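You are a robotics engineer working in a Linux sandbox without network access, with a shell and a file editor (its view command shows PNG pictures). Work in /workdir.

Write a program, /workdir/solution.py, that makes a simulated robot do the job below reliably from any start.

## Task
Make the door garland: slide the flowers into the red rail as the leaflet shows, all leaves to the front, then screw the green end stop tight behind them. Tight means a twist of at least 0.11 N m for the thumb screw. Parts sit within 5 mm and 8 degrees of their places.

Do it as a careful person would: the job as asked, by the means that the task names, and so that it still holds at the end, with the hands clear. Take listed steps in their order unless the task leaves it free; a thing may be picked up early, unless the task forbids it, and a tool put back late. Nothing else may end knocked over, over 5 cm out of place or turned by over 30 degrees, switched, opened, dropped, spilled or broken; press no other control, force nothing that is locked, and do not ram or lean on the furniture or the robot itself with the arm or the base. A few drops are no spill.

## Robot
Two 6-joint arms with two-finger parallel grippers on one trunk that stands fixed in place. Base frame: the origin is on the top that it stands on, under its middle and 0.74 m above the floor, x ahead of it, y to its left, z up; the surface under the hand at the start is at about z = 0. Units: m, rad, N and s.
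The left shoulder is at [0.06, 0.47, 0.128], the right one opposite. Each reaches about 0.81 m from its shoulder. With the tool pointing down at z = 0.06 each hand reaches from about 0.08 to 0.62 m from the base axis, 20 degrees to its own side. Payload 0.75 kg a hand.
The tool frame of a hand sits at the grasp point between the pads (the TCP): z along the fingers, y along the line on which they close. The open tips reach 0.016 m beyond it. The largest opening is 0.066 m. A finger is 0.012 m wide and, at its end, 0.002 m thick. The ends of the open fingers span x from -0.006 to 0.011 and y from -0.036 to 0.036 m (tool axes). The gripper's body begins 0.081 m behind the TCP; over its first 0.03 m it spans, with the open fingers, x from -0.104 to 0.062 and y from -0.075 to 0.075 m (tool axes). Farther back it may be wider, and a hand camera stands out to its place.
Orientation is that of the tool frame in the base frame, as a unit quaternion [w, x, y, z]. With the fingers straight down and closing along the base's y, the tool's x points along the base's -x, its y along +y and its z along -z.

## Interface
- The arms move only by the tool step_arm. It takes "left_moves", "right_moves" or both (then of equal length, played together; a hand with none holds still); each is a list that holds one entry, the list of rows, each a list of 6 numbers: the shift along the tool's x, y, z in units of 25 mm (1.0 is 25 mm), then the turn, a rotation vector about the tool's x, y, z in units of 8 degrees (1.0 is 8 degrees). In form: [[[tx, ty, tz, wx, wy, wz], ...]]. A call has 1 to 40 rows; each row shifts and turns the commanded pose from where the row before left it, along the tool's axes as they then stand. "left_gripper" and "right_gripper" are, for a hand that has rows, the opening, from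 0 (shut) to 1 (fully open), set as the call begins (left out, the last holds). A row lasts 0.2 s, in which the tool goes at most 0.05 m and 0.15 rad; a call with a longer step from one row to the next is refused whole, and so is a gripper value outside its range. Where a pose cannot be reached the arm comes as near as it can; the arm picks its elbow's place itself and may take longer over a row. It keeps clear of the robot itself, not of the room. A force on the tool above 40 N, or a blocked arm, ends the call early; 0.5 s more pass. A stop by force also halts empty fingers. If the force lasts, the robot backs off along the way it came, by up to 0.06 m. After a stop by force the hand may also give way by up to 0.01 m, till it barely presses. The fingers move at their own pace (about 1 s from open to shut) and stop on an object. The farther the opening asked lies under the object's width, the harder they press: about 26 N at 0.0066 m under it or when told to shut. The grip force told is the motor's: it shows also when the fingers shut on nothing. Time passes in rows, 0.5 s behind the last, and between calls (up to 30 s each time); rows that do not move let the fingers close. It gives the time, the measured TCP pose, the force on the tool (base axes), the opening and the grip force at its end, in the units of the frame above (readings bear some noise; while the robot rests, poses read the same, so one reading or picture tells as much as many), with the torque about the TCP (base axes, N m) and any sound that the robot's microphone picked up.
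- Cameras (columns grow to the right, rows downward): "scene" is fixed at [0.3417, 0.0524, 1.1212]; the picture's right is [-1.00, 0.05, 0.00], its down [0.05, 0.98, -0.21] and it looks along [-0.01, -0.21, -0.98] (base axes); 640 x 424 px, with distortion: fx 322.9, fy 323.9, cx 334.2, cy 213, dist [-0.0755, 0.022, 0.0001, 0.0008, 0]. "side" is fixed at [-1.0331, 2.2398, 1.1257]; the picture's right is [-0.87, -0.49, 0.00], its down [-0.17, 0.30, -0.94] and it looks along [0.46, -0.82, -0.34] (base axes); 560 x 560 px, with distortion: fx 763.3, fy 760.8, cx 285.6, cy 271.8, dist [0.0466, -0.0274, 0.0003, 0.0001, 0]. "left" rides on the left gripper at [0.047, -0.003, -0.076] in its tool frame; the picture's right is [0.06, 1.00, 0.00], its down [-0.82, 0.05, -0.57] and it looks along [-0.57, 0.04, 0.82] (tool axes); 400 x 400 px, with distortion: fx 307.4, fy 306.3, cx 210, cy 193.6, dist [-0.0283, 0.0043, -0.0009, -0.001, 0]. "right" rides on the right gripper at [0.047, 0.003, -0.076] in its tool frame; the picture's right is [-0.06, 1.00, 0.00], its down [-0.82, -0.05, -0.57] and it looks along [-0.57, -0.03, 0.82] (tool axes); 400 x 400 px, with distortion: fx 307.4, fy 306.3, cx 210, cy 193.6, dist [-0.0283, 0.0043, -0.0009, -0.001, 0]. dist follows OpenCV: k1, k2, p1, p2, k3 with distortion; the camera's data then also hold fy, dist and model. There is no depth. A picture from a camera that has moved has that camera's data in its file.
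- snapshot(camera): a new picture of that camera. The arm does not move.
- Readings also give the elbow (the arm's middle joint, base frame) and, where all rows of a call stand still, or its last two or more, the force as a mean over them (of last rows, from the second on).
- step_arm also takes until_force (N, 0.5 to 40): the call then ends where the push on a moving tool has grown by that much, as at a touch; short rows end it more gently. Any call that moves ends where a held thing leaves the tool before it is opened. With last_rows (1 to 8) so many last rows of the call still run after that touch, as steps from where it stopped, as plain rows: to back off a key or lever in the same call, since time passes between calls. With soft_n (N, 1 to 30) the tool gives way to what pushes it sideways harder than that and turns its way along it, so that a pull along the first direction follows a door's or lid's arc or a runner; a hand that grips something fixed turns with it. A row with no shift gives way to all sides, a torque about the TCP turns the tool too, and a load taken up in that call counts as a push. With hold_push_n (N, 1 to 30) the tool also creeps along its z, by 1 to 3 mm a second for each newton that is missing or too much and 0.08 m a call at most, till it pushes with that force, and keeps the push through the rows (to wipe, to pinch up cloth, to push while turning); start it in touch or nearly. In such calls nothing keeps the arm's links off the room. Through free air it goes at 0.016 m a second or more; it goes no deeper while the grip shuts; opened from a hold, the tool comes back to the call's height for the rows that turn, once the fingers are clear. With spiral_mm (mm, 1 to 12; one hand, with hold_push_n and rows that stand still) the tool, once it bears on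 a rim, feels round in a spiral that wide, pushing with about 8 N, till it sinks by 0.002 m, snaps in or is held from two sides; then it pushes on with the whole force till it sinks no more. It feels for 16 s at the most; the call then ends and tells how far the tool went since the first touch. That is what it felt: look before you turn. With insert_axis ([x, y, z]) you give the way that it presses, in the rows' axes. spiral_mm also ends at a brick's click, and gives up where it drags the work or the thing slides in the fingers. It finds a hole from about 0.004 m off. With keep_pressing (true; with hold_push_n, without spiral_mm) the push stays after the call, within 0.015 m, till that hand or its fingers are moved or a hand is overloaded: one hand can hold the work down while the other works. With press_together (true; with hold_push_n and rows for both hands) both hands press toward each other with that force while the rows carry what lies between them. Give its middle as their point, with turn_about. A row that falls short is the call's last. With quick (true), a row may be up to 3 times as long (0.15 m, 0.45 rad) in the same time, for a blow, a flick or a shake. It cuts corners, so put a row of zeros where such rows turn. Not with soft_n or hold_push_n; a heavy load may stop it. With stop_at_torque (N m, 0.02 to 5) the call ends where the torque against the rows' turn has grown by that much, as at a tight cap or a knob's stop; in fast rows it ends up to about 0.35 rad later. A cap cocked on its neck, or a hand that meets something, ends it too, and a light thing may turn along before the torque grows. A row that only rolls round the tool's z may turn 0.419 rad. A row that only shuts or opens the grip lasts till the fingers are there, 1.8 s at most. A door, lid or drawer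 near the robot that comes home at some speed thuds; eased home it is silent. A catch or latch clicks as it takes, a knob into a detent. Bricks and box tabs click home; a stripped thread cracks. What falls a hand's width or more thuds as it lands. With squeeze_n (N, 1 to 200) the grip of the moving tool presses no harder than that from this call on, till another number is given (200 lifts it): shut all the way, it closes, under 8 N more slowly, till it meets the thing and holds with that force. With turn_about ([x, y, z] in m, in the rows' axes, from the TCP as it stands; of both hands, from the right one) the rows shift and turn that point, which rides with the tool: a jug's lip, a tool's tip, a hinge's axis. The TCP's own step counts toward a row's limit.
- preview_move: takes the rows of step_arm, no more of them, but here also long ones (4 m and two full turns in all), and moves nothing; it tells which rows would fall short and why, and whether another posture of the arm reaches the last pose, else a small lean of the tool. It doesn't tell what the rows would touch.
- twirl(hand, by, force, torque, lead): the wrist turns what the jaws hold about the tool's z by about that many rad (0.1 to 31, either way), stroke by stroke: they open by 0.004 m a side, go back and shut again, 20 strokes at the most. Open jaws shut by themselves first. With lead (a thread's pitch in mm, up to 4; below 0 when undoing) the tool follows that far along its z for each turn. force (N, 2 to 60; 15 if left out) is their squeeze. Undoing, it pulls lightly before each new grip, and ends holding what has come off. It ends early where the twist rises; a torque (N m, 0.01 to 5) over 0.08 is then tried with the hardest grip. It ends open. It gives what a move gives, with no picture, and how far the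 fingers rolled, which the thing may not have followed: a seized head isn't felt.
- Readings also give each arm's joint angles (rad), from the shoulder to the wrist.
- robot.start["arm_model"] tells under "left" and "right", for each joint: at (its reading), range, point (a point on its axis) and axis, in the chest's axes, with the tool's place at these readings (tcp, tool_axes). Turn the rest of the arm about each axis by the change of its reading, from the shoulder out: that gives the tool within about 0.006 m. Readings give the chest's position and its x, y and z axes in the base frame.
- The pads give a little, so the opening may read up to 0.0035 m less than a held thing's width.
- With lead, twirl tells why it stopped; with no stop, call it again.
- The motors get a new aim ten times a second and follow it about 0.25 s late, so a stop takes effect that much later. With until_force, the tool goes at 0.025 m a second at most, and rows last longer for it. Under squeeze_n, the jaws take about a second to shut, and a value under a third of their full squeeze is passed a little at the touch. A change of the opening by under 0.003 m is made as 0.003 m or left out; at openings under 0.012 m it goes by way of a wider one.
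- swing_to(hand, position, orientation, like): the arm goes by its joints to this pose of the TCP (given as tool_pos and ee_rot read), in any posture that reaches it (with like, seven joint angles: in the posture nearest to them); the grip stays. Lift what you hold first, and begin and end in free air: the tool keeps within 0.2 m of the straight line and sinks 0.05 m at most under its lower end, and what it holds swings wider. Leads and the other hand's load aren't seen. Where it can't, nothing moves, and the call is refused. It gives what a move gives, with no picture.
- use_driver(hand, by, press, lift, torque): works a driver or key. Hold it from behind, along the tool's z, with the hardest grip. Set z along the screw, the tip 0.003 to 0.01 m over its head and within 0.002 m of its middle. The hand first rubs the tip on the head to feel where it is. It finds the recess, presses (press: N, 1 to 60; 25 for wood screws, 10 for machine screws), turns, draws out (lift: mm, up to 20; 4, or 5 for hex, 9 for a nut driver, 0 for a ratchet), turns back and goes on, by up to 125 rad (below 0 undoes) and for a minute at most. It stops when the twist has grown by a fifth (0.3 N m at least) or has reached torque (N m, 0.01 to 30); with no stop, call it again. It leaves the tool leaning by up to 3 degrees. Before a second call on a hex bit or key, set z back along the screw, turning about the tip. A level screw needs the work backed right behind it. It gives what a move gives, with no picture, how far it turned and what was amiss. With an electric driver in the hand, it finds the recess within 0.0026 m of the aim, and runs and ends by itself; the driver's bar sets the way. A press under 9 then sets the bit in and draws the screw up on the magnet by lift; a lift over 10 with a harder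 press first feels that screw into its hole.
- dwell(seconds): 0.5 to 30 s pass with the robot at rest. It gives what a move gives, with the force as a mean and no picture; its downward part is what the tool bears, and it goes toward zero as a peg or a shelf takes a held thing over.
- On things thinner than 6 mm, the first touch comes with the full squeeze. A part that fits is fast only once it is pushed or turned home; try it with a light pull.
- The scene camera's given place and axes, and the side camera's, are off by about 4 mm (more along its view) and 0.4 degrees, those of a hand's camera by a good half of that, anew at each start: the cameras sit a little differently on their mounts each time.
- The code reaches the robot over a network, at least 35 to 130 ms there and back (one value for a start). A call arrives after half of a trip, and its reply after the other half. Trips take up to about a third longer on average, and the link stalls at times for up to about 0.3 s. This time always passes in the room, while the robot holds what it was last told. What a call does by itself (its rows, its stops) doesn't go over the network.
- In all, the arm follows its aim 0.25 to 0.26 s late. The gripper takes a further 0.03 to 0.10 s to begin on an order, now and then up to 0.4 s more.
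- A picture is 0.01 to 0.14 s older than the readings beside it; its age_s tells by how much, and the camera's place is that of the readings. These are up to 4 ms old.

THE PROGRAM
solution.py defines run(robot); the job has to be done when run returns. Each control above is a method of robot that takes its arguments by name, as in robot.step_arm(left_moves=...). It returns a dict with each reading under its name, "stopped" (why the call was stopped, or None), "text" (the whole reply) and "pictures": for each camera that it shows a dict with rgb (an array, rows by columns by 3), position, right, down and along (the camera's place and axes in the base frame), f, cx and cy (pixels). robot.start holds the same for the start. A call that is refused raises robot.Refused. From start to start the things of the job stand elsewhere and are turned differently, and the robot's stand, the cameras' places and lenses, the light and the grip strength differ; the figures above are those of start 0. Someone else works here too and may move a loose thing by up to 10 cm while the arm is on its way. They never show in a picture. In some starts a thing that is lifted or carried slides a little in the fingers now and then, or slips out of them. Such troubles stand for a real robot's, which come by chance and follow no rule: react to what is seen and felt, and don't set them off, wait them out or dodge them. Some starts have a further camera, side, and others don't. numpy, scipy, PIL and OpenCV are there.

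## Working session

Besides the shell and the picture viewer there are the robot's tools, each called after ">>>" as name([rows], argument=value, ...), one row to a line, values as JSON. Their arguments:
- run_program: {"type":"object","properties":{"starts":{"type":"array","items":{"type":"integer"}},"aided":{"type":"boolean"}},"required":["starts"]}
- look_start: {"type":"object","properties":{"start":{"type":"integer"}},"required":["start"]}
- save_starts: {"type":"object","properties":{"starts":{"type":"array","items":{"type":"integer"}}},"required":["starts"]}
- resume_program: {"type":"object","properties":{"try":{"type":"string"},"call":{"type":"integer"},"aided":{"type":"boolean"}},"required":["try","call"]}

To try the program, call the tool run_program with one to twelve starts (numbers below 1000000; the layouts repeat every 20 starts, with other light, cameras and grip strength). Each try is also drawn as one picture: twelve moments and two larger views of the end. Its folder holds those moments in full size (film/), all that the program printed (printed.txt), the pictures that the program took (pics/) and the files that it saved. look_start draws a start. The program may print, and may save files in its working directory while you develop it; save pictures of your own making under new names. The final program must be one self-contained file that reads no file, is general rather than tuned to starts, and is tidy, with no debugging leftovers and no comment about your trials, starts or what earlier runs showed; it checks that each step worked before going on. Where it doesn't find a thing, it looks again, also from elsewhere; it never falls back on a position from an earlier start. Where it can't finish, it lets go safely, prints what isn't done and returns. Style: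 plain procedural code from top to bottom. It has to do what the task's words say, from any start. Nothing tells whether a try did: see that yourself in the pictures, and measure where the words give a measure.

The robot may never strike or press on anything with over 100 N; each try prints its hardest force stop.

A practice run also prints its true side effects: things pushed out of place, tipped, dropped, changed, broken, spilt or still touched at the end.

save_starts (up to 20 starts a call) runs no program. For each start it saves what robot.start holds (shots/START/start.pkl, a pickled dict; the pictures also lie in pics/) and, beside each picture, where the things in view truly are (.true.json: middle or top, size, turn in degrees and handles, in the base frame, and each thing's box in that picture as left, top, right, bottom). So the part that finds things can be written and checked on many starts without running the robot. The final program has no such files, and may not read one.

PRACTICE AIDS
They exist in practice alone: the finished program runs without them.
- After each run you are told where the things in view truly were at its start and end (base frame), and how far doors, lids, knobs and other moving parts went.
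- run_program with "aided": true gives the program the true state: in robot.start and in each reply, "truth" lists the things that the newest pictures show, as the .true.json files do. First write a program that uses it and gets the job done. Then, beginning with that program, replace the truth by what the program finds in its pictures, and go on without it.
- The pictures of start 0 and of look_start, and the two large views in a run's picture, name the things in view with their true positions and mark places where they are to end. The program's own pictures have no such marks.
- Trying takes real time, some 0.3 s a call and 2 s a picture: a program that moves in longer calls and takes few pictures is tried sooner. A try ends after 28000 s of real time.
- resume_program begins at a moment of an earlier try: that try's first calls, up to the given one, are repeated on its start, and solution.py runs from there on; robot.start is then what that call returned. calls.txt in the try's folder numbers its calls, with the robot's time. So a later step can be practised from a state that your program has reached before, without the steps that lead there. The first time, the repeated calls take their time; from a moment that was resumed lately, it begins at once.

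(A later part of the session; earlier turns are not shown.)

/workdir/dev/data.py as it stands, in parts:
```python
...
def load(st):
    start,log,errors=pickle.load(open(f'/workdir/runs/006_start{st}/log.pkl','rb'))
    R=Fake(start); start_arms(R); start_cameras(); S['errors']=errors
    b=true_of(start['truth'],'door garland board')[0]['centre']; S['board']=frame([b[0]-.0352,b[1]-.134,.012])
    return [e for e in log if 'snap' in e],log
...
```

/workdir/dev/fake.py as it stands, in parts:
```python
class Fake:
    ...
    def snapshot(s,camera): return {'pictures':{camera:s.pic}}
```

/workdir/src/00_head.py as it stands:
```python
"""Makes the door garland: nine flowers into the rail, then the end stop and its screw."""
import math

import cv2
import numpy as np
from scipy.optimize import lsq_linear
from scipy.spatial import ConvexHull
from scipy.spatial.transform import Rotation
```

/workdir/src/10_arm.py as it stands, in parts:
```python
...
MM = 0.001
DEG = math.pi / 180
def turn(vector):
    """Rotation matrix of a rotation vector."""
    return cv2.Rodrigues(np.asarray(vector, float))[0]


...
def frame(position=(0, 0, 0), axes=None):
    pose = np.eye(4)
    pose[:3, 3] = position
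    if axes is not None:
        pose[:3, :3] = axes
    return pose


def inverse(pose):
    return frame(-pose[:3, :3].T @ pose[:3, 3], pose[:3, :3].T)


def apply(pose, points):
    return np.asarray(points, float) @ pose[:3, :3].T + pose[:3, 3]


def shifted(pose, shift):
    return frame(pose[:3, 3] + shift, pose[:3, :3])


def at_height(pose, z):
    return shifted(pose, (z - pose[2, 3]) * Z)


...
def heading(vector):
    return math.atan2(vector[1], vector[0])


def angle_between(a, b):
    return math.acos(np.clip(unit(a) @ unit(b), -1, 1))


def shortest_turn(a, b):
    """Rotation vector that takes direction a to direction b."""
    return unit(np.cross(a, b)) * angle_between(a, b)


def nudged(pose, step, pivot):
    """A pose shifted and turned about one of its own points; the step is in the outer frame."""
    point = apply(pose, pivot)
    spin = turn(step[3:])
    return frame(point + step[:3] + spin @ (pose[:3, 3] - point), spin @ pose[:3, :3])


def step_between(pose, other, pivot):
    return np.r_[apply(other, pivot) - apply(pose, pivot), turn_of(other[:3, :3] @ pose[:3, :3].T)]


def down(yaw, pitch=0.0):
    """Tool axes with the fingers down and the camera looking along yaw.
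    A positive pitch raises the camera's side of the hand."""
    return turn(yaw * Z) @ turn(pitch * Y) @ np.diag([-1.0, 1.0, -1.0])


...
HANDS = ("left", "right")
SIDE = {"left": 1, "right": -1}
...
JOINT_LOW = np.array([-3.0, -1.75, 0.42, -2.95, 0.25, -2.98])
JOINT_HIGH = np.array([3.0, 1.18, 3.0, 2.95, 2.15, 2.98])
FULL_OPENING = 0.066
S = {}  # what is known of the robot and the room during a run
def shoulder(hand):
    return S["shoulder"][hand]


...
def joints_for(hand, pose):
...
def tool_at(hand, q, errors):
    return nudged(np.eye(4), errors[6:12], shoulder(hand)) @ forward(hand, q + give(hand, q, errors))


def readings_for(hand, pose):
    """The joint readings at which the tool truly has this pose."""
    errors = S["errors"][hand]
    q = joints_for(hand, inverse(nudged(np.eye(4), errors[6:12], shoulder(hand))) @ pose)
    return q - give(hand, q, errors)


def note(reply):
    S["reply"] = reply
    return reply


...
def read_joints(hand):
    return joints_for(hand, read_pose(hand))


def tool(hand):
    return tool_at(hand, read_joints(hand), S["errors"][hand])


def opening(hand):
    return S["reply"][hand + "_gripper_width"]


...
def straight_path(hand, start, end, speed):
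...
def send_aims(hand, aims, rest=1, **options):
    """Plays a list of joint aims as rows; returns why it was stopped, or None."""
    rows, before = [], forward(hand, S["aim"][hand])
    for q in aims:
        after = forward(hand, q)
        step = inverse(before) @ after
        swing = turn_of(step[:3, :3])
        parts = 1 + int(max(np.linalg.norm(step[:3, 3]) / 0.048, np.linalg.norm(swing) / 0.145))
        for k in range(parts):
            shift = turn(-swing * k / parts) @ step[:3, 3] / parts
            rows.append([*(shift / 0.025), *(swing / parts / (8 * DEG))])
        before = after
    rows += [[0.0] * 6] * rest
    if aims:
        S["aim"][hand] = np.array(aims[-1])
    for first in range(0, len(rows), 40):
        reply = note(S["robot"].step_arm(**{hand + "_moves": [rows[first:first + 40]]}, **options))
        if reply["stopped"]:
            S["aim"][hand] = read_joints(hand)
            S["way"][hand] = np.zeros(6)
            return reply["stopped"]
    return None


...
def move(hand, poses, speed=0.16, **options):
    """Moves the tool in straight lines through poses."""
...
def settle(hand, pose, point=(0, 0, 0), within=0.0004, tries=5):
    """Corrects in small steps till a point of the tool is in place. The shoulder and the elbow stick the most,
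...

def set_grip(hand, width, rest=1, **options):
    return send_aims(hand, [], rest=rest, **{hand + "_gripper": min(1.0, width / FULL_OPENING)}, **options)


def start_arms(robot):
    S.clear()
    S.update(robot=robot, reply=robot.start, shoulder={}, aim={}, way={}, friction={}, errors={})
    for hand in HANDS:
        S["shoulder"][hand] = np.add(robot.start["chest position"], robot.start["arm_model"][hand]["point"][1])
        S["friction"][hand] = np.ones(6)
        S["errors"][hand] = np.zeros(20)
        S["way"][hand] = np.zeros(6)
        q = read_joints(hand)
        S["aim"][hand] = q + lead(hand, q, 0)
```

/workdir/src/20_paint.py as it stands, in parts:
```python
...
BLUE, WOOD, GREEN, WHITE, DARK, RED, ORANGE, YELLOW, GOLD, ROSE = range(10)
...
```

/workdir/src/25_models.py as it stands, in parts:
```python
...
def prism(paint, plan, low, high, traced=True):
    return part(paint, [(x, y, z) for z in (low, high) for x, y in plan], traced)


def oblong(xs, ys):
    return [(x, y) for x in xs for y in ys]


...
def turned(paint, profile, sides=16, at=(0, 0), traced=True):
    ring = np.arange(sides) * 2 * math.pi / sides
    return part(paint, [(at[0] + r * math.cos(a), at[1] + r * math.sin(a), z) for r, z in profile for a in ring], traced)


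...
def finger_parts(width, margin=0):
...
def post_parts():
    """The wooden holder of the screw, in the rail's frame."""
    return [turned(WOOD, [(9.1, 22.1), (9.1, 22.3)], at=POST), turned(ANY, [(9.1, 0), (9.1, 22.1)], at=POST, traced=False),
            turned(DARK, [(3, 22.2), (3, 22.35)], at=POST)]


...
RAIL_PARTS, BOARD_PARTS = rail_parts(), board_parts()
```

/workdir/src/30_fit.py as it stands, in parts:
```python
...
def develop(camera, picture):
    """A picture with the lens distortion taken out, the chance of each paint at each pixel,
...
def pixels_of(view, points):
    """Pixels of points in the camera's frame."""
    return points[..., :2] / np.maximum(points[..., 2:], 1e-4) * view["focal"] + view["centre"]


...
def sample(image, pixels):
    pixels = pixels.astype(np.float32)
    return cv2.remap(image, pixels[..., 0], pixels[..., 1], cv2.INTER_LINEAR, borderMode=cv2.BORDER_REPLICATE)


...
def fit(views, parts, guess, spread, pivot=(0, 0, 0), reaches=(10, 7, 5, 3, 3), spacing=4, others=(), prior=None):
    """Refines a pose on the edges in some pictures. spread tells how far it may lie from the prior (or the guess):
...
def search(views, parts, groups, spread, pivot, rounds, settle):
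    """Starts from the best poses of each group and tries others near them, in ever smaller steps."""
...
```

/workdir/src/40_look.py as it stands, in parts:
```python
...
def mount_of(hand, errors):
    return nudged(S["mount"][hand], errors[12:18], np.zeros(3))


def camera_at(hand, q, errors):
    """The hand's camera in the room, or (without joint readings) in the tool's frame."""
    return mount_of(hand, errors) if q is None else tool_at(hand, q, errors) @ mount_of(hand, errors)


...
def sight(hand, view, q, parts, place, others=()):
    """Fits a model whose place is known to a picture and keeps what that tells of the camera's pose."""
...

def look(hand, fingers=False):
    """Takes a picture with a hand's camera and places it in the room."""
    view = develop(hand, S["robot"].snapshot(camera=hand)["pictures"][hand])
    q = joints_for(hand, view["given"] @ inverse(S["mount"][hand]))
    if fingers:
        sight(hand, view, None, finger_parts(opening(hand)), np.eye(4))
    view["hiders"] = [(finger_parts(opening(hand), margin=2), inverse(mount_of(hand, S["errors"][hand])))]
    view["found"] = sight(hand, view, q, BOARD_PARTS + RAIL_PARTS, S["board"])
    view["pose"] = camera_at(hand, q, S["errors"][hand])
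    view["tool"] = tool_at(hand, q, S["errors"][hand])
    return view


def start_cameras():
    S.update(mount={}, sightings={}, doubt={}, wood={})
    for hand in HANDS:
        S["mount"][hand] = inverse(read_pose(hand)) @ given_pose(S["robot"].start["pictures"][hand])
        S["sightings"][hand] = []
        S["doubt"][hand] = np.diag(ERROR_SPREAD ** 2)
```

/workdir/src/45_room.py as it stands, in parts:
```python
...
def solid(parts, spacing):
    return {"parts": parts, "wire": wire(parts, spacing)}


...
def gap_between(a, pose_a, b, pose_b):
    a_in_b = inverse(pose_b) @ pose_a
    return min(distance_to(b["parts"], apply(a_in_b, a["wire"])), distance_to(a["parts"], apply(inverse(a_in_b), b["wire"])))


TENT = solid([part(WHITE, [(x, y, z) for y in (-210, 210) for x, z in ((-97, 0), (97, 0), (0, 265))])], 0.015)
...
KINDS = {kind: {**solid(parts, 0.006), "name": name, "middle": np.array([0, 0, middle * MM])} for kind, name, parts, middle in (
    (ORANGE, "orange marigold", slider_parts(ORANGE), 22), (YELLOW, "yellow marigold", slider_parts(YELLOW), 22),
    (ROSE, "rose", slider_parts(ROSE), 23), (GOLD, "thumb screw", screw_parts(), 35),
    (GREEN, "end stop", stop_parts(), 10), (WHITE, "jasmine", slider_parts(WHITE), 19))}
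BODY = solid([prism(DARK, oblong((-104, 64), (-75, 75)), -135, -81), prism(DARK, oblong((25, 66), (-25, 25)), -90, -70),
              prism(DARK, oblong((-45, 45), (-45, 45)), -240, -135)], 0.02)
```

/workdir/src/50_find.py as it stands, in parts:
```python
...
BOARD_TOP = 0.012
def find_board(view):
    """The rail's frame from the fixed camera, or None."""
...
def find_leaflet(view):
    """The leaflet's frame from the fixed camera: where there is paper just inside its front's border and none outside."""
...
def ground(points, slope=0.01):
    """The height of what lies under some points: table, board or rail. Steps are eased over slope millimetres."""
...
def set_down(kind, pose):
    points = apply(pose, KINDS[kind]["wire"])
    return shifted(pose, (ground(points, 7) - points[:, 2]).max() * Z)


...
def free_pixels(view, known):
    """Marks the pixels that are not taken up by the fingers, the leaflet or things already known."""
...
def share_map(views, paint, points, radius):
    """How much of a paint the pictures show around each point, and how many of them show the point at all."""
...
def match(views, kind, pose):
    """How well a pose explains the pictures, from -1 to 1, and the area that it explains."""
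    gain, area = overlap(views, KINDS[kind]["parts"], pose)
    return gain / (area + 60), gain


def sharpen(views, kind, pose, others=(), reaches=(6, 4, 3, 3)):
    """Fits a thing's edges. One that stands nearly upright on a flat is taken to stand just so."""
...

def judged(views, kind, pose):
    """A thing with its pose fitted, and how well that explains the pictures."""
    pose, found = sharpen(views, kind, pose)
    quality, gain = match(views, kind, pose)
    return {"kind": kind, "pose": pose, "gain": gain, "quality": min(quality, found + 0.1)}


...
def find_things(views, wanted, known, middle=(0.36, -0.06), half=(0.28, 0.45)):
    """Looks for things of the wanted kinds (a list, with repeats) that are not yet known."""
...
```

View /workdir/v/m.png

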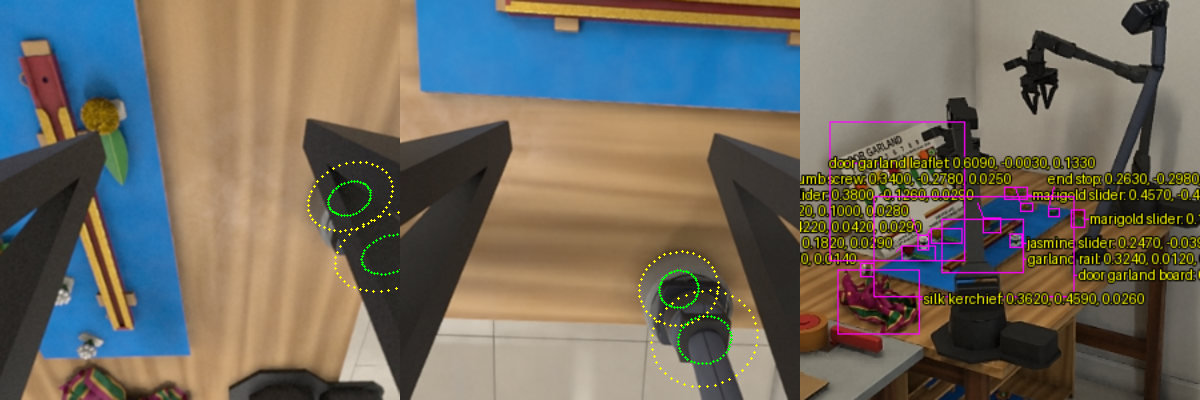

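```bash
cd /workdir && python - <<'EOF'
p='src/10_arm.py'; s=open(p).read()
s=s.replace('''        if reply["stopped"]:
            S["aim"][hand] = read_joints(hand)
            S["way"][hand] = np.zeros(6)
            return reply["stopped"]
    return None
''','''        stopped = reply["stopped"]
        if not stopped and "out of reach" in reply["text"]:
            note(S["robot"].swing_to(hand=hand, position=reply[hand + "_tool_pos"], orientation=reply[hand + "_ee_rot"]))
            stopped = "out of reach"
        if stopped:
            S["aim"][hand] = read_joints(hand)
            S["way"][hand] = np.zeros(6)
            return stopped
    return None
''')
s=s.replace('''def note(reply):''','''def can_reach(hand, pose):
    q = readings_for(hand, pose)
    return (q > JOINT_LOW + 0.04).all() and (q < JOINT_HIGH - 0.04).all()


def note(reply):''')
s=s.replace('''def at_height(pose, z):''','''def backed(pose, distance):
    """A tool's pose drawn back along its fingers."""
    return shifted(pose, -distance * pose[:3, 2])


def at_height(pose, z):''')
s=s.replace('''def shortest_turn(a, b):''','''def tilt_of(pose):
    return angle_between(pose[:3, 2], Z)


def shortest_turn(a, b):''')
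open(p,'w').write(s)

p='src/40_look.py'; s=open(p).read()
old=s[s.index('def look(hand'):s.index('def start_cameras')]
new='''def placed_models(things):
    return [(KINDS[thing["kind"]]["parts"], thing["pose"]) for thing in things]


def look(hand):
    """Takes a picture with a hand's camera and places it in the room."""
    view = develop(hand, S["robot"].snapshot(camera=hand)["pictures"][hand])
    q = joints_for(hand, view["given"] @ inverse(S["mount"][hand]))
    view["hiders"] = [(finger_parts(opening(hand), margin=2), inverse(mount_of(hand, S["errors"][hand])))]
    in_the_way = placed_models(S["loose"] + S["fixed"])
    if S["held"]:
        in_the_way.append((KINDS[S["held"]["kind"]]["parts"], tool(hand) @ S["held"]["hold"]))
    view["found"] = sight(hand, view, q, BOARD_PARTS + RAIL_PARTS, S["board"], in_the_way)
    view["pose"] = camera_at(hand, q, S["errors"][hand])
    view["tool"] = tool_at(hand, q, S["errors"][hand])
    return view


def overview():
    return develop("scene", S["robot"].snapshot(camera="scene")["pictures"]["scene"])


'''
s=s.replace(old,new); open(p,'w').write(s)

p='src/45_room.py'; s=open(p).read()
s+='''MAST = solid([turned(DARK, [(52, 0), (52, 45)]), turned(DARK, [(28, 45), (28, 250)])], 0.02)
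POST_SHAPE = solid(post_parts()[1:2], 0.004)


@functools.cache
def fingers_at(millimetres):
    return solid(finger_parts(millimetres * MM), 0.004)


def height_over(points):
    """How near some points come to the table, the board, the rail or other people's things."""
    cells = np.clip(np.round((points[:, :2] - FIELD_CORNER) / FIELD_CELL).astype(int), 0, FIELD_SIZE - 1)
    return (points[:, 2] - np.maximum(ground(points), S["clutter"][cells[:, 1], cells[:, 0]])).min()


def room_from_furniture(pose):
    return min(gap_between(BODY, pose, TENT, S["leaflet"]), gap_between(fingers_at(66), pose, TENT, S["leaflet"]),
               gap_between(BODY, pose, MAST, np.eye(4)) + 0.005)


def room_from_things(shape, pose, things):
    middle = pose[:3, 3]
    shapes = [(KINDS[thing["kind"]], thing["pose"]) for thing in things if math.dist(thing["pose"][:3, 3], middle) < 0.26]
    return min(gap_between(shape, pose, other, place) for other, place in shapes + [(POST_SHAPE, S["board"])])


def room_for_hand(pose, width, things):
    """The hand's room at a pose, up to 0.008 m. It counts the less, the farther from the finger tips it is."""
    fingers = fingers_at(round(width / MM))
    body = apply(pose, BODY["wire"])
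    room = min(0.008, height_over(apply(pose, fingers["wire"])), height_over(body) / 2 - 0.001)
    if room > 0:
        room = min(room, room_from_furniture(pose) / 3 - 0.001, room_from_things(fingers, pose, things))
    if room > 0 and body[:, 2].min() < 0.085:
        room = min(room, room_from_things(BODY, pose, things) / 2)
    return room


FIELD_CORNER, FIELD_CELL, FIELD_SIZE = np.array([0.0, -0.65]), 0.005, np.array([140, 240])
'''
s=s.replace('''              prism(DARK, oblong((-45, 45), (-45, 45)), -240, -135)], 0.02)


''','''              prism(DARK, oblong((-45, 45), (-45, 45)), -240, -135)], 0.02)
''')
open(p,'w').write(s+'\n\n')
p='src/00_head.py'; s=open(p).read(); s=s.replace('import math\n','import functools\nimport math\n'); open(p,'w').write(s)

p='src/50_find.py'; s=open(p).read()
s=s.rstrip('\n')+'''


def map_clutter(views):
    """Takes whatever is neither bare table, board nor a known thing for a heap up to 0.07 m high."""
    xs, ys = (corner + FIELD_CELL * np.arange(size) for corner, size in zip(FIELD_CORNER, FIELD_SIZE))
    points = np.stack([*np.meshgrid(xs, ys), np.zeros((len(ys), len(xs)))], -1)
    for view in views:
        free_pixels(view, S["loose"] + S["fixed"])
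    share, count = share_map(views, WOOD, points, 1.5)
    heap = ((share < 0.4) & (count > 1)).astype(np.uint8)
    on_board = (ground(points.reshape(-1, 3)) > 0).reshape(heap.shape).astype(np.uint8)
    heap[cv2.dilate(on_board, np.ones((7, 7))) > 0] = 0
    for thing in S["loose"]:
        for x, y in (apply(thing["pose"], KINDS[thing["kind"]]["wire"])[:, :2] - FIELD_CORNER) / FIELD_CELL:
            cv2.circle(heap, (round(x), round(y)), 2, 0, -1)
    heap = cv2.morphologyEx(heap, cv2.MORPH_OPEN, np.ones((5, 5)))
    S["clutter"] = np.minimum(0.07, 0.9 * FIELD_CELL * cv2.distanceTransform(heap, cv2.DIST_L2, 3))


def is_gone(view, thing):
    """Whether a picture shows bare table or board where a thing should be."""
    middle = apply(thing["pose"], KINDS[thing["kind"]]["middle"])
    seen = apply(inverse(view["pose"]), middle + 0.004 * np.array([X, -X, Y, -Y, 0 * X]))
    pixels = pixels_of(view, seen)
    if (seen[:, 2] < 0.03).any() or (pixels < 8).any() or (pixels > view["size"] - 9).any():
        return False
    return sample(view["paints"][WOOD if ground(middle[None])[0] == 0 else BLUE], pixels[None]).min() > 0.9


'''
open(p,'w').write(s)
EOF
cat > src/60_plan.py <<'EOF'
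# ---------------------------------------------------------------- planning grasps and places

PAD, TIP = 0.003, 0.0161  # the pads' middle along the tool's x, and the finger tips along its z
PITCH_RANGE = (-50 * DEG, 38 * DEG)
HOVER = 0.045
RAIL_FLOOR = 0.006
ALL_ROUND = range(0, 360, 15)


def grips_of(kind):
    """Where a kind can be taken: the part, the height on its axis, the width there, how far the tips
    reach past it (all in millimetres), the ways that the camera may face, and what speaks against it."""
    if kind == GOLD:
        return [(3, 40.2, 24.4, 4.5, ALL_ROUND, 0), (1, 19.2, 13.8, 3, ALL_ROUND, 2), (0, 8, 4.4, 3, ALL_ROUND, 3)]
    if kind == GREEN:
        return [(0, 12, 19.8, 4, (90, 270), 0), (0, 12, 38, 4, (0, 180), 2)]
    head = (4, 23.5, 28.5, 6, ALL_ROUND, 0) if kind == WHITE else (4, 22, 31, 6, ALL_ROUND, 0)
    return [head, (0, 1.6, 38, 4, (0, 180), 2), (0, 1.6, 20, 4, (90, 270), 2)]


@functools.cache
def grasps_of(kind):
    """All the ways to take a kind, as poses of the tool in the thing's frame."""
    grasps = []
    for number, height, width, depth, ways, cost in grips_of(kind):
        rest = [piece for k, piece in enumerate(KINDS[kind]["parts"]) if k != number and not (kind == GOLD and k > 3)]
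        rest = solid(rest, 0.005)
        for way in ways:
            for pitch in range(-175, 181, 5):
                pose = frame([0, 0, height * MM], down(way * DEG, pitch * DEG)) @ frame([-PAD, 0, depth * MM - TIP])
                askew = 0 if kind == GOLD else 2.5 * abs(math.cos(way * DEG))
                grasps.append({"pose": pose, "width": width * MM, "rest": rest, "pitch": pitch * DEG, "cost": cost, "askew": askew})
    return grasps


def fits_the_thing(grasp):
    """Whether the fingers, shut or open, and the hand miss the thing's other parts."""
    if "fits" not in grasp:
        shut, wide = (fingers_at(round(grasp["width"] / MM) + more) for more in (0, 16))
        grasp["fits"] = all(gap_between(shape, backed(grasp["pose"], back), grasp["rest"], np.eye(4)) > least
                            for shape, back, least in ((shut, 0, 0.001), (wide, 0, 0.001), (wide, 0.012, 0.001), (BODY, 0, 0.005)))
    return grasp["fits"]


def others_than(thing):
    return [other for other in S["loose"] + S["fixed"] if other is not thing]


def lean_cost(pose):
    return (angle_between(pose[:3, 2], -Z) / (35 * DEG)) ** 2


def visit(hand, pose, width, things):
    """What it costs to have the hand at a pose round a thing of this width, and how wide it can open there."""
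    stations = [pose, backed(pose, 0.015), backed(pose, HOVER)]
    if not all(can_reach(hand, station) for station in stations + [at_height(pose, 0.125), at_height(stations[2], 0.125)]):
        return math.inf, width
    best = math.inf, width
    for spare, cost in ((0.02, 0), (0.012, 1), (0.007, 3)):
        if cost < best[0]:
            room = 0.008
            for station in stations:
                room = min(room, room_for_hand(station, width + spare, things)) if room > 0 else room
            if room > 0:
                best = min(best, (cost + 4 * max(0.0, 1 - room / 0.006), width + spare))
    return best


def cheapest(options, cost_of, most=math.inf):
    """The best of (least cost, option) pairs. cost_of gives an option's further cost and a result."""
    best = most, None
    for least, option in sorted(options, key=lambda entry: entry[0]):
        if least >= best[0] - 0.3:
            break
        more, result = cost_of(option)
        if least + more < best[0]:
            best = least + more, result
    return best


def usable_grasps(thing):
    """The grasps that come from above and close nearly level, with the tool's pose and a first cost."""
    for grasp in grasps_of(thing["kind"]):
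        pose = thing["pose"] @ grasp["pose"]
        if pose[2, 2] < -0.55 and abs(pose[2, 1]) < 0.45:
            yield grasp, pose, grasp["cost"] + lean_cost(pose) + 3 * abs(pose[2, 1]) + thing["failed"].count(id(grasp)) * 3


def plan_delivery(thing, goals):
    """The best way for the right hand to take a thing straight to one of some poses: its cost and the plan."""
    things = others_than(thing)

    def take_cost(option):
        grasp, pose = option
        if not can_reach("right", pose) or not fits_the_thing(grasp):
            return math.inf, None
        cost, width = visit("right", pose, grasp["width"], things)
        if cost == math.inf:
            return cost, None
        more, goal = cheapest([(0, goal) for goal in goals],
                              lambda goal: (visit("right", goal @ grasp["pose"], grasp["width"], things)[0], goal))
        return cost + more, {"hand": "right", "thing": thing, "grasp": grasp, "width": width, "goal": goal}

    steepest = 55 * DEG if thing["kind"] == GOLD else 26 * DEG
    return cheapest([(cost + grasp["askew"] + lean_cost(grasp["pose"]), (grasp, pose)) for grasp, pose, cost in usable_grasps(thing)
                     if abs(grasp["pitch"]) <= steepest and not grasp["cost"]], take_cost, 10 if thing["kind"] == GOLD else 6)


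def in_lane(kind, pose, margin=0.0):
    """Whether a thing is in the way of the flowers, their leaves or the finger that slides them along."""
    x, y, z = apply(inverse(S["board"]) @ pose, KINDS[kind]["wire"]).T
    along = (y > -0.035 - margin) & (y < 0.365 - 0.038 * len(S["fixed"]) + margin)
    return (along & (x < 0.021 + margin) & (x > np.where(z > 0.0135, -0.088, -0.018) - margin)).any()


def put_pitch(kind, hold):
    """The tool's pitch that sets a held thing down best: upright, or a screw on its side; and the tilt that is left."""
    upright = math.atan2(hold[0, 2], -hold[2, 2])
    wanted = upright - math.copysign(math.pi / 2, upright) if kind == GOLD else upright
    pitch = float(np.clip(wanted, *PITCH_RANGE))
    return pitch, abs(wanted - pitch)


def free_spots(thing, hand):
    """Level places with room around them, and what speaks against each."""
    taken = np.vstack([apply(other["pose"], KINDS[other["kind"]]["wire"][::3]) for other in others_than(thing)]
                      + [apply(S["board"], POST_SHAPE["wire"])])
    ring = 0.026 * np.array([X, Y, -X, -Y, X + Y, X - Y, Y - X, -X - Y])
    spots = []
    for x in np.arange(0.13, 0.48, 0.015):
        for y in np.arange(-0.42, 0.3, 0.015):
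            spot = np.array([x, y, 0.0])
            heights = ground(spot + ring)
            spot[2] = heights[0]
            nearest = np.linalg.norm(taken[:, :2] - spot[:2], axis=1).min()
            spans = [math.dist(spot[:2], shoulder(side)[:2]) for side in (hand, "right")]
            if np.ptp(heights) == 0 and spot[2] <= BOARD_TOP and nearest > 0.035 and 0.25 < spans[0] < 0.585:
                cost = (5 * math.dist(spot, thing["pose"][:3, 3]) + 60 * max(0, 0.07 - nearest)
                        + sum(min(6, 30 * max(0, span - 0.5)) for span in spans) + 4 * (spans[1] > 0.58))
                spots.append((cost, spot))
    return spots


def plan_put_down(hand, thing, hold, width, spots):
    """Where to set a held thing down out of the way, so that the right hand can take it from there: cost and pose."""
    kind, things = thing["kind"], others_than(thing)
    pitch = put_pitch(kind, hold)[0]

    def cost_at(option):
        spot, yaw = option
        axes = down(yaw, pitch) @ hold[:3, :3]
        if kind != GOLD and angle_between(axes[:, 2], Z) < 10 * DEG:
            axes = turn(shortest_turn(axes[:, 2], Z)) @ axes
        goal = frame(spot - axes @ KINDS[kind]["middle"] + 0.02 * Z, axes)
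        if not can_reach(hand, goal @ inverse(hold)):
            return math.inf, None
        goal = set_down(kind, goal)
        points = apply(goal, KINDS[kind]["wire"])
        if (in_lane(kind, goal, 0.012) or abs(points[:, 2].min() - spot[2]) > 0.0005 or height_over(points) < -0.001
                or gap_between(KINDS[kind], goal, TENT, S["leaflet"]) < 0.025 or gap_between(KINDS[kind], goal, MAST, np.eye(4)) < 0.025):
            return math.inf, None
        room = room_from_things(KINDS[kind], goal, things)
        if room < 0.012:
            return math.inf, None
        cost = visit(hand, goal @ inverse(hold), width, things)[0] + 100 * (0.03 - room)
        if cost < math.inf and tilt_of(goal) < 25 * DEG:
            regrasps = [frame(spot + 0.032 * Z, down(heading(goal[:3, 0]) + way * DEG)) for way in (90, -90)]
            cost += min(4, *(visit("right", pose, 0.031, things)[0] for pose in regrasps))
        return cost, goal

    yaw_now = heading(-(thing["pose"] @ inverse(hold))[:3, 0])
    return cheapest([(cost + 0.002 * abs(swing), (spot, yaw_now + swing * DEG)) for cost, spot in spots
                     for swing in range(-180, 180, 30)], cost_at, 25)


def plan_relay(thing):
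    """The best way for either hand to stand a thing up, as far as one step can, at a better place."""
    things = others_than(thing)
    spots = {hand: free_spots(thing, hand) for hand in HANDS}

    def take_cost(option):
        hand, grasp, pose = option
        if not can_reach(hand, pose) or not fits_the_thing(grasp):
            return math.inf, None
        cost, width = visit(hand, pose, grasp["width"], things)
        return cost, {"hand": hand, "thing": thing, "grasp": grasp, "width": width}

    options = []
    for grasp, pose, cost in usable_grasps(thing):
        pitch, left = put_pitch(thing["kind"], inverse(grasp["pose"]))
        cost += 0.3 * grasp["askew"] + (pitch / (35 * DEG)) ** 2 + left / (6 * DEG)
        options += [(cost + 2 * (hand == "left"), (hand, grasp, pose)) for hand in HANDS]
    for _ in range(6):
        plan = cheapest(options, take_cost)[1]
        if not plan:
            return None
        hand, grasp = plan["hand"], plan["grasp"]
        plan["goal"] = plan_put_down(hand, thing, inverse(grasp["pose"]), grasp["width"], spots[hand])[1]
        if plan["goal"] is not None:
            return plan
        options = [entry for entry in options if entry[1][0] != hand or abs(entry[1][1]["pitch"] - grasp["pitch"]) > 0.1]
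    return None


EOF
cat > src/70_handle.py <<'EOF'
# ---------------------------------------------------------------- travelling, taking and setting down

TRAVEL_HEIGHT = 0.075
SOFT_GRIP, FIRM_GRIP = 3, 20
PARK = {hand: frame([0.2, 0.36 * SIDE[hand], 0.26], down(-0.5 * SIDE[hand], 0.2)) for hand in HANDS}
WAYPOINTS = {hand: [frame([0.27, 0.22 * SIDE[hand], 0.13], down(yaw * DEG * SIDE[hand])) for yaw in (-50, 40, -140)] for hand in HANDS}

# Places to look from: x, y, z, and the camera's yaw and pitch in degrees.
LOOKOUTS = {
    "right": [(.20, -.28, .26, 20, 15), (.33, -.40, .26, -10, 15), (.45, -.38, .29, 150, 30), (.42, -.22, .29, 170, 35),
              (.40, -.07, .29, 180, 35), (.17, -.05, .27, 180, 25), (.16, -.17, .24, 90, 5), (.29, -.17, .20, 100, 10)],
    "left": [(.20, .27, .26, -20, 15), (.45, .29, .29, -160, 30), (.41, .12, .29, -175, 35), (.17, .10, .27, -180, 25),
             (.30, .20, .20, -100, 10)]}


class Setback(Exception):
    """A step did not work out; the things have to be looked at afresh."""


def expect(condition, trouble):
    if not condition:
        raise Setback(trouble)


def go(hand, poses, speed):
    stopped = move(hand, poses, speed)
    expect(not stopped, f"the {hand} arm was stopped: {stopped}")


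def lifted(pose):
    """A pose raised till the hand and its load pass over everything that lies about."""
    points = [fingers_at(66)["wire"], BODY["wire"]]
    if S["held"]:
        points.append(apply(S["held"]["hold"], KINDS[S["held"]["kind"]]["wire"]))
    return shifted(pose, max(0.0, TRAVEL_HEIGHT - apply(pose, np.vstack(points))[:, 2].min()) * Z)


def route(hand, pose, speed):
    """A way to a pose that the arm can follow clear of the leaflet and the mast, or None."""
    start, end = lifted(tool(hand)), lifted(pose)
    ways = [[]] + [[via] for via in WAYPOINTS[hand]]
    ways += [[frame(WAYPOINTS[hand][0][:3, 3], start[:3, :3]), frame(WAYPOINTS[hand][0][:3, 3], end[:3, :3])]]
    ways += [[first, second] for first in WAYPOINTS[hand] for second in WAYPOINTS[hand] if first is not second]
    least = min(0.015, room_from_furniture(start) - 0.002, room_from_furniture(end) - 0.002)
    for vias in ways:
        stops = [start, *vias, end]
        path = [lifted(step) for a, b in zip(stops, stops[1:]) for step in straight_path(hand, a, b, 0.9 * speed)]
        if all(can_reach(hand, step) and room_from_furniture(step) > least for step in path):
            return [start, *path, pose]
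    return None


def travel(hand, pose):
    other = HANDS[hand == "left"]
    if math.dist(tool(other)[:3, 3], PARK[other][:3, 3]) > 0.05:
        go(other, route(other, PARK[other], 0.22) or [lifted(tool(other)), PARK[other]], 0.22)
    speed = 0.14 if S["held"] else 0.22
    path = route(hand, pose, speed)
    expect(path, f"the {hand} hand has no way to its place")
    go(hand, path, speed)


def arrive(hand, pose, way, point=(0, 0, 0), within=0.0005):
    """Goes the last bit to a pose along a direction, in steps that keep the joints turning the same way."""
    go(hand, [shifted(pose, -0.016 * way)], 0.08)
    settle(hand, shifted(pose, -0.012 * way), point, 0.001, 3)
    go(hand, [shifted(pose, -0.003 * way)], 0.05)
    return settle(hand, pose, point, within)


def survey():
    """Looks the table over with both hands and finds all the things that are not yet in their places."""
    wanted = (ORDER + [GREEN, GOLD])[len(S["fixed"]):]
    S["loose"], views = [], []
    for hand in ("left", "right"):
        set_grip(hand, FULL_OPENING, rest=0)
        for x, y, z, yaw, pitch in LOOKOUTS[hand]:
            pose = frame([x, y, z], down(yaw * DEG, pitch * DEG))
            if room_from_furniture(pose) > 0.015 and can_reach(hand, pose):
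                travel(hand, pose)
                views.append((hand, read_joints(hand), look(hand)))
    for hand, q, view in views:
        view["pose"] = camera_at(hand, q, S["errors"][hand])
    views = [view for _, _, view in views]
    S["loose"] = [{**thing, "failed": []} for thing in find_things(views, wanted, S["fixed"])]
    map_clutter(views)
    S["stale"] = False


def check_places(view, skip=None):
    gone = [thing for thing in S["loose"] if thing is not skip and is_gone(view, thing)]
    expect(not gone, "a thing is no longer where it was")


def look_closely(hand, thing):
    """Finds a thing anew near its last place, from several sides."""
    middle = apply(thing["pose"], KINDS[thing["kind"]]["middle"])
    yaw, views = heading(middle - shoulder(hand)), []
    set_grip(hand, FULL_OPENING, rest=0)
    for swing, pitch in ((0, -15), (70, 0), (-70, 0), (180, 25), (0, -35), (120, 15), (-120, 15)):
        axes = down(yaw + swing * DEG, pitch * DEG)
        pose = frame(middle - 0.085 * axes[:, 2] + 0.02 * axes[:, 0], axes)
        if len(views) < 3 and can_reach(hand, lifted(pose)) and room_from_furniture(lifted(pose)) > 0.015:
            travel(hand, lifted(pose))
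            views.append(look(hand))
    found = find_things(views, [thing["kind"]], others_than(thing), middle[:2], (0.045, 0.045)) if views else []
    expect(found, f"the {KINDS[thing['kind']]['name']} is not where it was")
    thing.update(found[0])


def recognise(view, thing):
    """Corrects a thing's pose by a picture; tells whether the picture shows it about where it was."""
    others = others_than(thing)
    free_pixels(view, others)
    seen = judged([view], thing["kind"], thing["pose"], placed_models(others))
    change = step_between(thing["pose"], seen["pose"], KINDS[thing["kind"]]["middle"])
    if seen["quality"] < 0.55 or np.linalg.norm(change[:3]) > 0.006 or np.linalg.norm(change[3:]) > 12 * DEG:
        return False
    thing.update(seen)
    return True


def take(plan):
    """Picks a thing up. Tells whether it did; if not, the thing lay otherwise than the plan took it to."""
    hand, thing, grasp = plan["hand"], plan["thing"], plan["grasp"]
    set_grip(hand, FULL_OPENING, rest=0)
    travel(hand, backed(thing["pose"] @ grasp["pose"], HOVER))
    view = look(hand)
    check_places(view)
    if not recognise(view, thing):
        thing["failed"].append(id(grasp))
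        look_closely(hand, thing)
        return False
    pose = thing["pose"] @ grasp["pose"]
    set_grip(hand, plan["width"], rest=0)
    arrive(hand, pose, pose[:3, 2], (PAD, 0, TIP))
    set_grip(hand, 0, rest=8, squeeze_n=FIRM_GRIP if thing["kind"] in (GREEN, GOLD) else SOFT_GRIP)
    thing["failed"].append(id(grasp))
    expect(abs(opening(hand) - grasp["width"]) < 0.006, f"the fingers missed the {KINDS[thing['kind']]['name']}")
    hold = inverse(tool(hand)) @ thing["pose"]
    hold[1, 3] = inverse(grasp["pose"])[1, 3]
    S["loose"] = [other for other in S["loose"] if other is not thing]
    S["held"] = {"kind": thing["kind"], "thing": thing, "hold": hold, "hand": hand, "width": grasp["width"]}
    go(hand, [shifted(tool(hand), 0.02 * Z)], 0.05)
    return True


def look_at_load(hand):
    """Takes a picture and measures how the thing now sits in the fingers."""
    held = S["held"]
    shape = KINDS[held["kind"]]
    expect(opening(hand) > 0.5 * held["width"], f"the {shape['name']} slipped out of the fingers")
    view = look(hand)
    free_pixels(view, [])
    centre = apply(inverse(held["hold"]), [PAD, 0, TIP - 0.005])
    axes = np.kron(np.eye(2), view["tool"][:3, :3])
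    firmness = axes @ np.diag(np.array([0.003, 0.0007, 0.002, 0.04, 0.08, 0.06]) ** -2.0) @ axes.T

    def refined(guess):
        pose, found, _ = fit([view], shape["parts"], guess, firmness, centre, (8, 5, 3, 3), 3)
        quality, gain = match([view], held["kind"], pose)
        return gain, min(quality, found + 0.2), pose

    before = view["tool"] @ held["hold"]
    gain, quality, pose = refined(before)
    if quality < 0.7:
        swings = [nudged(before, np.r_[0, 0, 0, angle * DEG * view["tool"][:3, 1]], centre) for angle in range(-60, 61, 10)]
        guess = search([view], shape["parts"], [swings], np.array([0.002] * 3 + [0.08] * 3), centre, 7, lambda pose: pose)
        gain, quality, pose = max((gain, quality, pose), refined(guess), key=lambda entry: entry[0] * entry[1])
    expect(quality > 0.4, f"the {shape['name']} is not to be seen in the fingers")
    held["hold"] = inverse(view["tool"]) @ pose
    return view


def let_go(hand):
    """Opens round the held thing, draws back and looks at it."""
    held = S["held"]
    thing, pose = held["thing"], tool(hand)
    thing["pose"] = pose @ held["hold"]
    width = visit(hand, pose, held["width"], others_than(thing))[1]
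    set_grip(hand, max(width, held["width"] + 0.007), rest=4)
    S["held"] = None
    S["loose"].append(thing)
    go(hand, [backed(pose, 0.025)], 0.06)
    set_grip(hand, FULL_OPENING, rest=0)
    go(hand, [backed(pose, HOVER)], 0.06)
    view = look(hand)
    if not recognise(view, thing):
        look_closely(hand, thing)
    return view


def put_down(hand, goal=None):
    """Sets the held thing down at a pose on the table, or wherever there is room for it."""
    held = S["held"]
    thing = held["thing"]
    if goal is not None:
        pose = goal @ inverse(held["hold"])
        travel(hand, shifted(pose, 0.025 * Z))
        check_places(look_at_load(hand))
        moved = pose @ held["hold"]
        if angle_between(moved[:3, 2], goal[:3, 2]) > 10 * DEG:
            goal = None
        elif tilt_of(goal) > DEG:
            goal = set_down(thing["kind"], moved)
    if goal is None:
        goal = plan_put_down(hand, thing, held["hold"], held["width"], free_spots(thing, hand))[1]
        expect(goal is not None, "there is no room to set a thing down")
        travel(hand, shifted(goal @ inverse(held["hold"]), 0.025 * Z))
    arrive(hand, shifted(goal @ inverse(held["hold"]), 0.001 * Z), -Z, held["hold"][:3, 3], 0.001)
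    let_go(hand)


def relay(thing):
    plan = plan_relay(thing)
    expect(plan, f"no hand can take the {KINDS[thing['kind']]['name']}")
    if take(plan):
        put_down(plan["hand"], plan["goal"])


def recover():
    """Lets go of what is held, as low as it safely can, and draws both hands up."""
    held = S["held"]
    if held and opening(held["hand"]) > 0.5 * held["width"]:
        try:
            put_down(held["hand"])
        except Setback:
            pass
    S["held"], S["stale"] = None, True
    for hand in HANDS:
        if tool(hand)[2, 3] < 0.15:
            set_grip(hand, min(FULL_OPENING, opening(hand) + 0.012), rest=3)
            move(hand, [backed(tool(hand), 0.025), lifted(backed(tool(hand), 0.025))], 0.06)


EOF
python - <<'EOF'
p='/workdir/src/50_find.py'; s=open(p).read()
s=s.replace('''def judged(views, kind, pose):''','''def judged(views, kind, pose, others=()):''').replace('''    pose, found = sharpen(views, kind, pose)
''','''    pose, found = sharpen(views, kind, pose, others)
''')
open(p,'w').write(s)
p='/workdir/src/10_arm.py'; s=open(p).read()
old=s[s.index('def set_grip'):s.index('def start_arms')]
new='''def set_grip(hand, width, rest=1, **options):
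    """Sets the fingers' opening; without rest, they only begin to move with the arm's next move."""
    S["order"][hand] = {hand + "_gripper": min(1.0, width / FULL_OPENING), **options}
    return send_aims(hand, [], rest=rest)


'''
s=s.replace(old,new)
s=s.replace('''[rows[first:first + 40]]}, **options))''','''[rows[first:first + 40]]}, **S["order"].pop(hand, {}), **options))''')
s=s.replace('friction={}, errors={})','friction={}, errors={}, order={})')
open(p,'w').write(s)
EOF
cat > src/80_job.py <<'EOF'
# ---------------------------------------------------------------- the job

ORDER = [ORANGE, WHITE, YELLOW, WHITE, ROSE, WHITE, YELLOW, WHITE, ORANGE]  # as the leaflet shows
FOOT_LENGTH, LAST_PLACE = 0.038, 0.345


def rail_in(view):
    """The rail's frame as a picture shows it; the rail has a little play in its blocks."""
    others = placed_models(S["loose"] + S["fixed"])
    if S["held"]:
        others.append((KINDS[S["held"]["kind"]]["parts"], view["tool"] @ S["held"]["hold"]))
    spread = [0.001, 0.001, 0.0003, 0.001, 0.001, 0.004]
    pose, found, _ = fit([view], RAIL_PARTS, S["board"], spread, reaches=(5, 3, 3), spacing=3, others=others + [(BOARD_PARTS[2:], S["board"])])
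    return pose if found > 0.4 else S["board"]


def bay_poses(kind):
    """The poses of a thing, in the rail's frame, at which it is to be let go."""
    if kind == GOLD:
        return [frame([0, 0, RAIL_FLOOR], turn(yaw * DEG * Z)) for yaw in ALL_ROUND]
    place = [0, 0 if kind == GREEN else 0.002, RAIL_FLOOR]
    return [frame(place, turn(yaw * Z)) for yaw in ([0, math.pi] if kind in (WHITE, GREEN) else [0])]


def is_seated(thing):
    """Whether a flower stands in the rail, the stop over the screw hole, or the screw in the stop."""
    kind, pose = thing["kind"], inverse(S["rail"]) @ thing["pose"]
    x, y, z = pose[:3, 3]
    if kind == GOLD:
        return math.hypot(x, y) < 0.004 and z < RAIL_FLOOR + 0.006 and tilt_of(pose) < 15 * DEG
    square = pose[0, 0] if kind not in (WHITE, GREEN) else abs(pose[0, 0])
    along = abs(y) < 0.0009 if kind == GREEN else -0.005 < y < 0.36
    return along and abs(x) < 0.002 and abs(z - RAIL_FLOOR) < 0.0025 and square > math.cos(5 * DEG) and tilt_of(pose) < 5 * DEG


def seat(plan):
    """Takes a thing to the open end of the rail and sets it in."""
    hand, kind, held = "right", plan["thing"]["kind"], S["held"]
    goal = inverse(S["board"]) @ plan["goal"]
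    clear = 0.022 if kind == GOLD else 0.012
    travel(hand, shifted(S["board"] @ goal @ inverse(held["hold"]), (clear + 0.012) * Z))
    for _ in range(3):
        before = held["hold"]
        S["rail"] = rail_in(look_at_load(hand))
        change = step_between(before, held["hold"], np.zeros(3))
        pose = S["rail"] @ goal @ inverse(held["hold"])
        if visit(hand, pose, held["width"], S["loose"] + S["fixed"])[0] == math.inf:
            return put_down(hand)
        go(hand, [shifted(pose, (clear + 0.002) * Z)], 0.05)
        settle(hand, shifted(pose, (clear - 0.002) * Z), held["hold"][:3, 3])
        if _ and np.linalg.norm(change[:3]) < 0.001 and np.linalg.norm(change[3:]) < 2 * DEG:
            break
    if kind == GOLD:
        go(hand, [shifted(pose, 0.017 * Z)], 0.03)
        settle(hand, shifted(pose, 0.0165 * Z), held["hold"][:3, 3], 0.0003)
        go(hand, [shifted(pose, 0.008 * Z)], 0.03)
        go(hand, [shifted(pose, 0.002 * Z)], 0.03)
    else:
        go(hand, [shifted(pose, 0.006 * Z)], 0.03)
        settle(hand, shifted(pose, 0.0055 * Z), held["hold"][:3, 3], tries=2)
        go(hand, [shifted(pose, 0.001 * Z)], 0.03)
    S["rail"] = rail_in(let_go(hand))


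def next_step(kind):
    """Does one step towards having a thing of this kind in the open end; returns the thing once it is there."""
    if S["stale"]:
        survey()
    check_places(overview())
    mine = [thing for thing in S["loose"] if thing["kind"] == kind]
    expect(mine, f"no {KINDS[kind]['name']} was found")
    seated = [thing for thing in mine if is_seated(thing)]
    blocking = [thing for thing in S["loose"] if in_lane(thing["kind"], thing["pose"])]
    goals = [S["board"] @ pose for pose in bay_poses(kind)]

    def effort(thing):
        cost, plan = plan_delivery(thing, goals)
        far = math.dist(thing["pose"][:3, 3], shoulder("right"))
        return cost + 5 * far + 3 * tilt_of(thing["pose"]) - 20 * any(thing is other for other in blocking), plan, thing

    _, plan, thing = (0, None, seated[0]) if seated else min(map(effort, mine), key=lambda entry: entry[0])
    blocking = [other for other in blocking if other is not thing]
    if blocking:
        relay(blocking[0])
    elif seated:
        return thing
    elif not plan:
        relay(thing)
    elif take(plan):
        seat(plan)
    return None


def pusher_at(thing, y):
    """The pose of the nearly shut fingers behind a flower at this place along the rail."""
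    pitch = -20 - 125 * max(0.0, y - 0.15)
    behind = 0.014 if thing["kind"] == WHITE else 0.0155
    return S["rail"] @ frame([0, y - behind, 0.028], down(90 * DEG, pitch * DEG)) @ frame([0.0016, 0, -TIP])


def slide_home(thing):
    """Pushes a flower along the rail as far as it goes; tells whether it got there."""
    end = LAST_PLACE - FOOT_LENGTH * len(S["fixed"])
    y = apply(inverse(S["rail"]), thing["pose"][:3, 3])[1]
    set_grip("right", 0.004, rest=0)
    start = pusher_at(thing, y - 0.014)
    travel("right", shifted(start, 0.02 * Z))
    go("right", [start], 0.05)
    settle("right", pusher_at(thing, y - 0.008), (0, 0, TIP), 0.001, 3)
    for mark in (y + 0.035, end - 0.012):
        if y < mark < end - 0.01:
            go("right", [pusher_at(thing, step) for step in np.linspace(y, mark, 2 + int((mark - y) / 0.05))[1:]], 0.07)
            y = mark
    go("right", [pusher_at(thing, end - 0.003)], 0.03)
    settle("right", pusher_at(thing, end + 0.0005 * (1 + len(thing["pushes"]))), (0, 0, TIP), 0.001, 2)
    thing["pushes"].append(end)
    go("right", [shifted(pusher_at(thing, end - 0.012), 0.005 * Z), shifted(pusher_at(thing, end - 0.03), 0.035 * Z)], 0.08)
    set_grip("right", FULL_OPENING, rest=0)
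    go("right", [shifted(pusher_at(thing, end - 0.04), 0.06 * Z)], 0.03)
    thing["pose"] = S["rail"] @ frame([0, end, RAIL_FLOOR], (inverse(S["rail"]) @ thing["pose"])[:3, :3])
    view = look("right")
    expect(recognise(view, thing), "a flower did not arrive at its place")
    short = end - apply(inverse(rail_in(view)), thing["pose"][:3, 3])[1]
    return short < 0.002


def tighten(screw):
    return True


def finish_one(kind):
    """Gets the next part into its place for good; tells whether that worked."""
    for _ in range(24):
        try:
            thing = next_step(kind)
            if thing:
                thing.setdefault("pushes", [])
            if thing and (kind == GREEN or (tighten(thing) if kind == GOLD else slide_home(thing))):
                S["loose"] = [other for other in S["loose"] if other is not thing]
                S["fixed"].append(thing)
                return True
        except Setback as trouble:
            print("Setback:", trouble)
            recover()
    return False


def find_the_work():
    for hand in HANDS:
        move(hand, [PARK[hand]], 0.22)
    for _ in range(3):
        view = overview()
        S["board"] = S["rail"] = find_board(view)
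        if S["board"] is not None:
            S["leaflet"] = find_leaflet(view)
            return True
    return False


def run(robot):
    start_arms(robot)
    start_cameras()
    S.update(loose=[], fixed=[], held=None, stale=True, clutter=np.zeros(FIELD_SIZE[::-1]))
    if not find_the_work():
        print("Not done: the board with the rail was not found.")
        return
    steps = ORDER + [GREEN, GOLD]
    for number, kind in enumerate(steps):
        if not finish_one(kind):
            print("Not done:", ", ".join(KINDS[left]["name"] for left in steps[number:]))
            break
    for hand in HANDS:
        move(hand, [lifted(tool(hand)), PARK[hand]], 0.2)
EOF
cat > dev/p1.py <<'EOF'
# offline planning test from true poses of all layouts
exec(open('/workdir/dev/geo.py').read()); exec(open('/workdir/dev/fake.py').read())
import time
print(open('/workdir/dev/shapes.py').read()[:1500])
T=json.load(open(glob.glob('/workdir/shots/1/**/*scene*.true.json',recursive=True)[0])); print([t for t in T if t['tilt']>20][:2])
EOF
python dev/p1.py
```

```text
P0=dict(fw=10,fl=19,cx=3,cy=4,ft=3.2,sr=4.1,cr=8.5,cz=11,
  lz0=11.5,lz1=11.5,ll=83,w0=9.5,w1=13.2,w2=14.5,w3=13.2,w4=9.5,w5=5.3,
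  m0=11,m1=16.5,m2=17.7,m3=16.3,m4=12,m5=6,mt=34,
  r0=7,r1=13,r2=15.8,r3=16.3,r4=13.5,r5=7,rt=34,
  jr=10.5,jz=22.5,jt=48,ja=6,jb=3.6,jp=0,kr=6,kz=25.6,kt=24,kp=0,oz=26.5,gr=7,
  sw=10,sl=19,sh=15,hr=2.9,
  ar=2.5,al=18.5,br=6.7,bl=21,nr=4.2,nl=33.5,kk=12.3,kl=46,pr=11.5,pz=48,er=7,ez=49,tr=8,th=22,tx=15.2,ty=-146,th2=2.8)
def base_parts(g):
    fw,fl=g['fw'],g['fl']
    plan=[(a*x,b*y) for a in(-1,1) for b in(-1,1) for x,y in((fw,fl-g['cy']),(fw-g['cx'],fl))]
    return [prism(WHITE,plan,0,g['ft']),turned(GREEN,[(g['sr'],g['ft']),(g['sr'],g['cz'])],10),turned(GREEN,[(g['cr'],g['cz']),(g['cr'],g['cz']+1.2)],12)]
def leaf(g):
    st=[(14,g['w0']),(25,g['w1']),(38,g['w2']),(51,g['w3']),(64,g['w4']),(74,g['w5']),(g['ll'],.2)]
    return part(GREEN,[(-x,s*w,g['lz0']+(g['lz1']-g['lz0'])*x/83+d) for x,w in st for s in(-1,1) for d in(-.3,.3)])
def head(g,paint,k):
    return turned(paint,[(g[k+'0'],13),(g[k+'1'],16.5),(g[k+'2'],21.5),(g[k+'3'],26),(g[k+'4'],30.5),(g[k+'5'],g[k+'t'])],20)
def bud(g,r,z,tilt,az):
    p=turned(WHITE,[(g['jb']*math.sqrt(1-t*t),g['ja']*t) for t in(-.95,-.55,0,.55,.95)],8)['points']/MM
    return part(WHITE,(p@turn(tilt*DEG*Y).T+[r,0,z])@turn(az*DEG*Z).T)
def shape(g,kind):
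    if kind=='stop': return [box(GREEN,(-g['sw'],g['sw']),(-g['sl'],g['sl']),(0,g['sh'])),turned(DARK,[(g['hr'],g['sh']-.1),(g['hr'],g['sh']+.05)])]
    ifTraceback (most recent call last):
  File "/workdir/dev/p1.py", line 5, in <module>
    T=json.load(open(glob.glob('/workdir/shots/1/**/*scene*.true.json',recursive=True)[0])); print([t for t in T if t['tilt']>20][:2])
                                                                                                                    ~^^^^^^^^
TypeError: string indices must be integers, not 'str'
```

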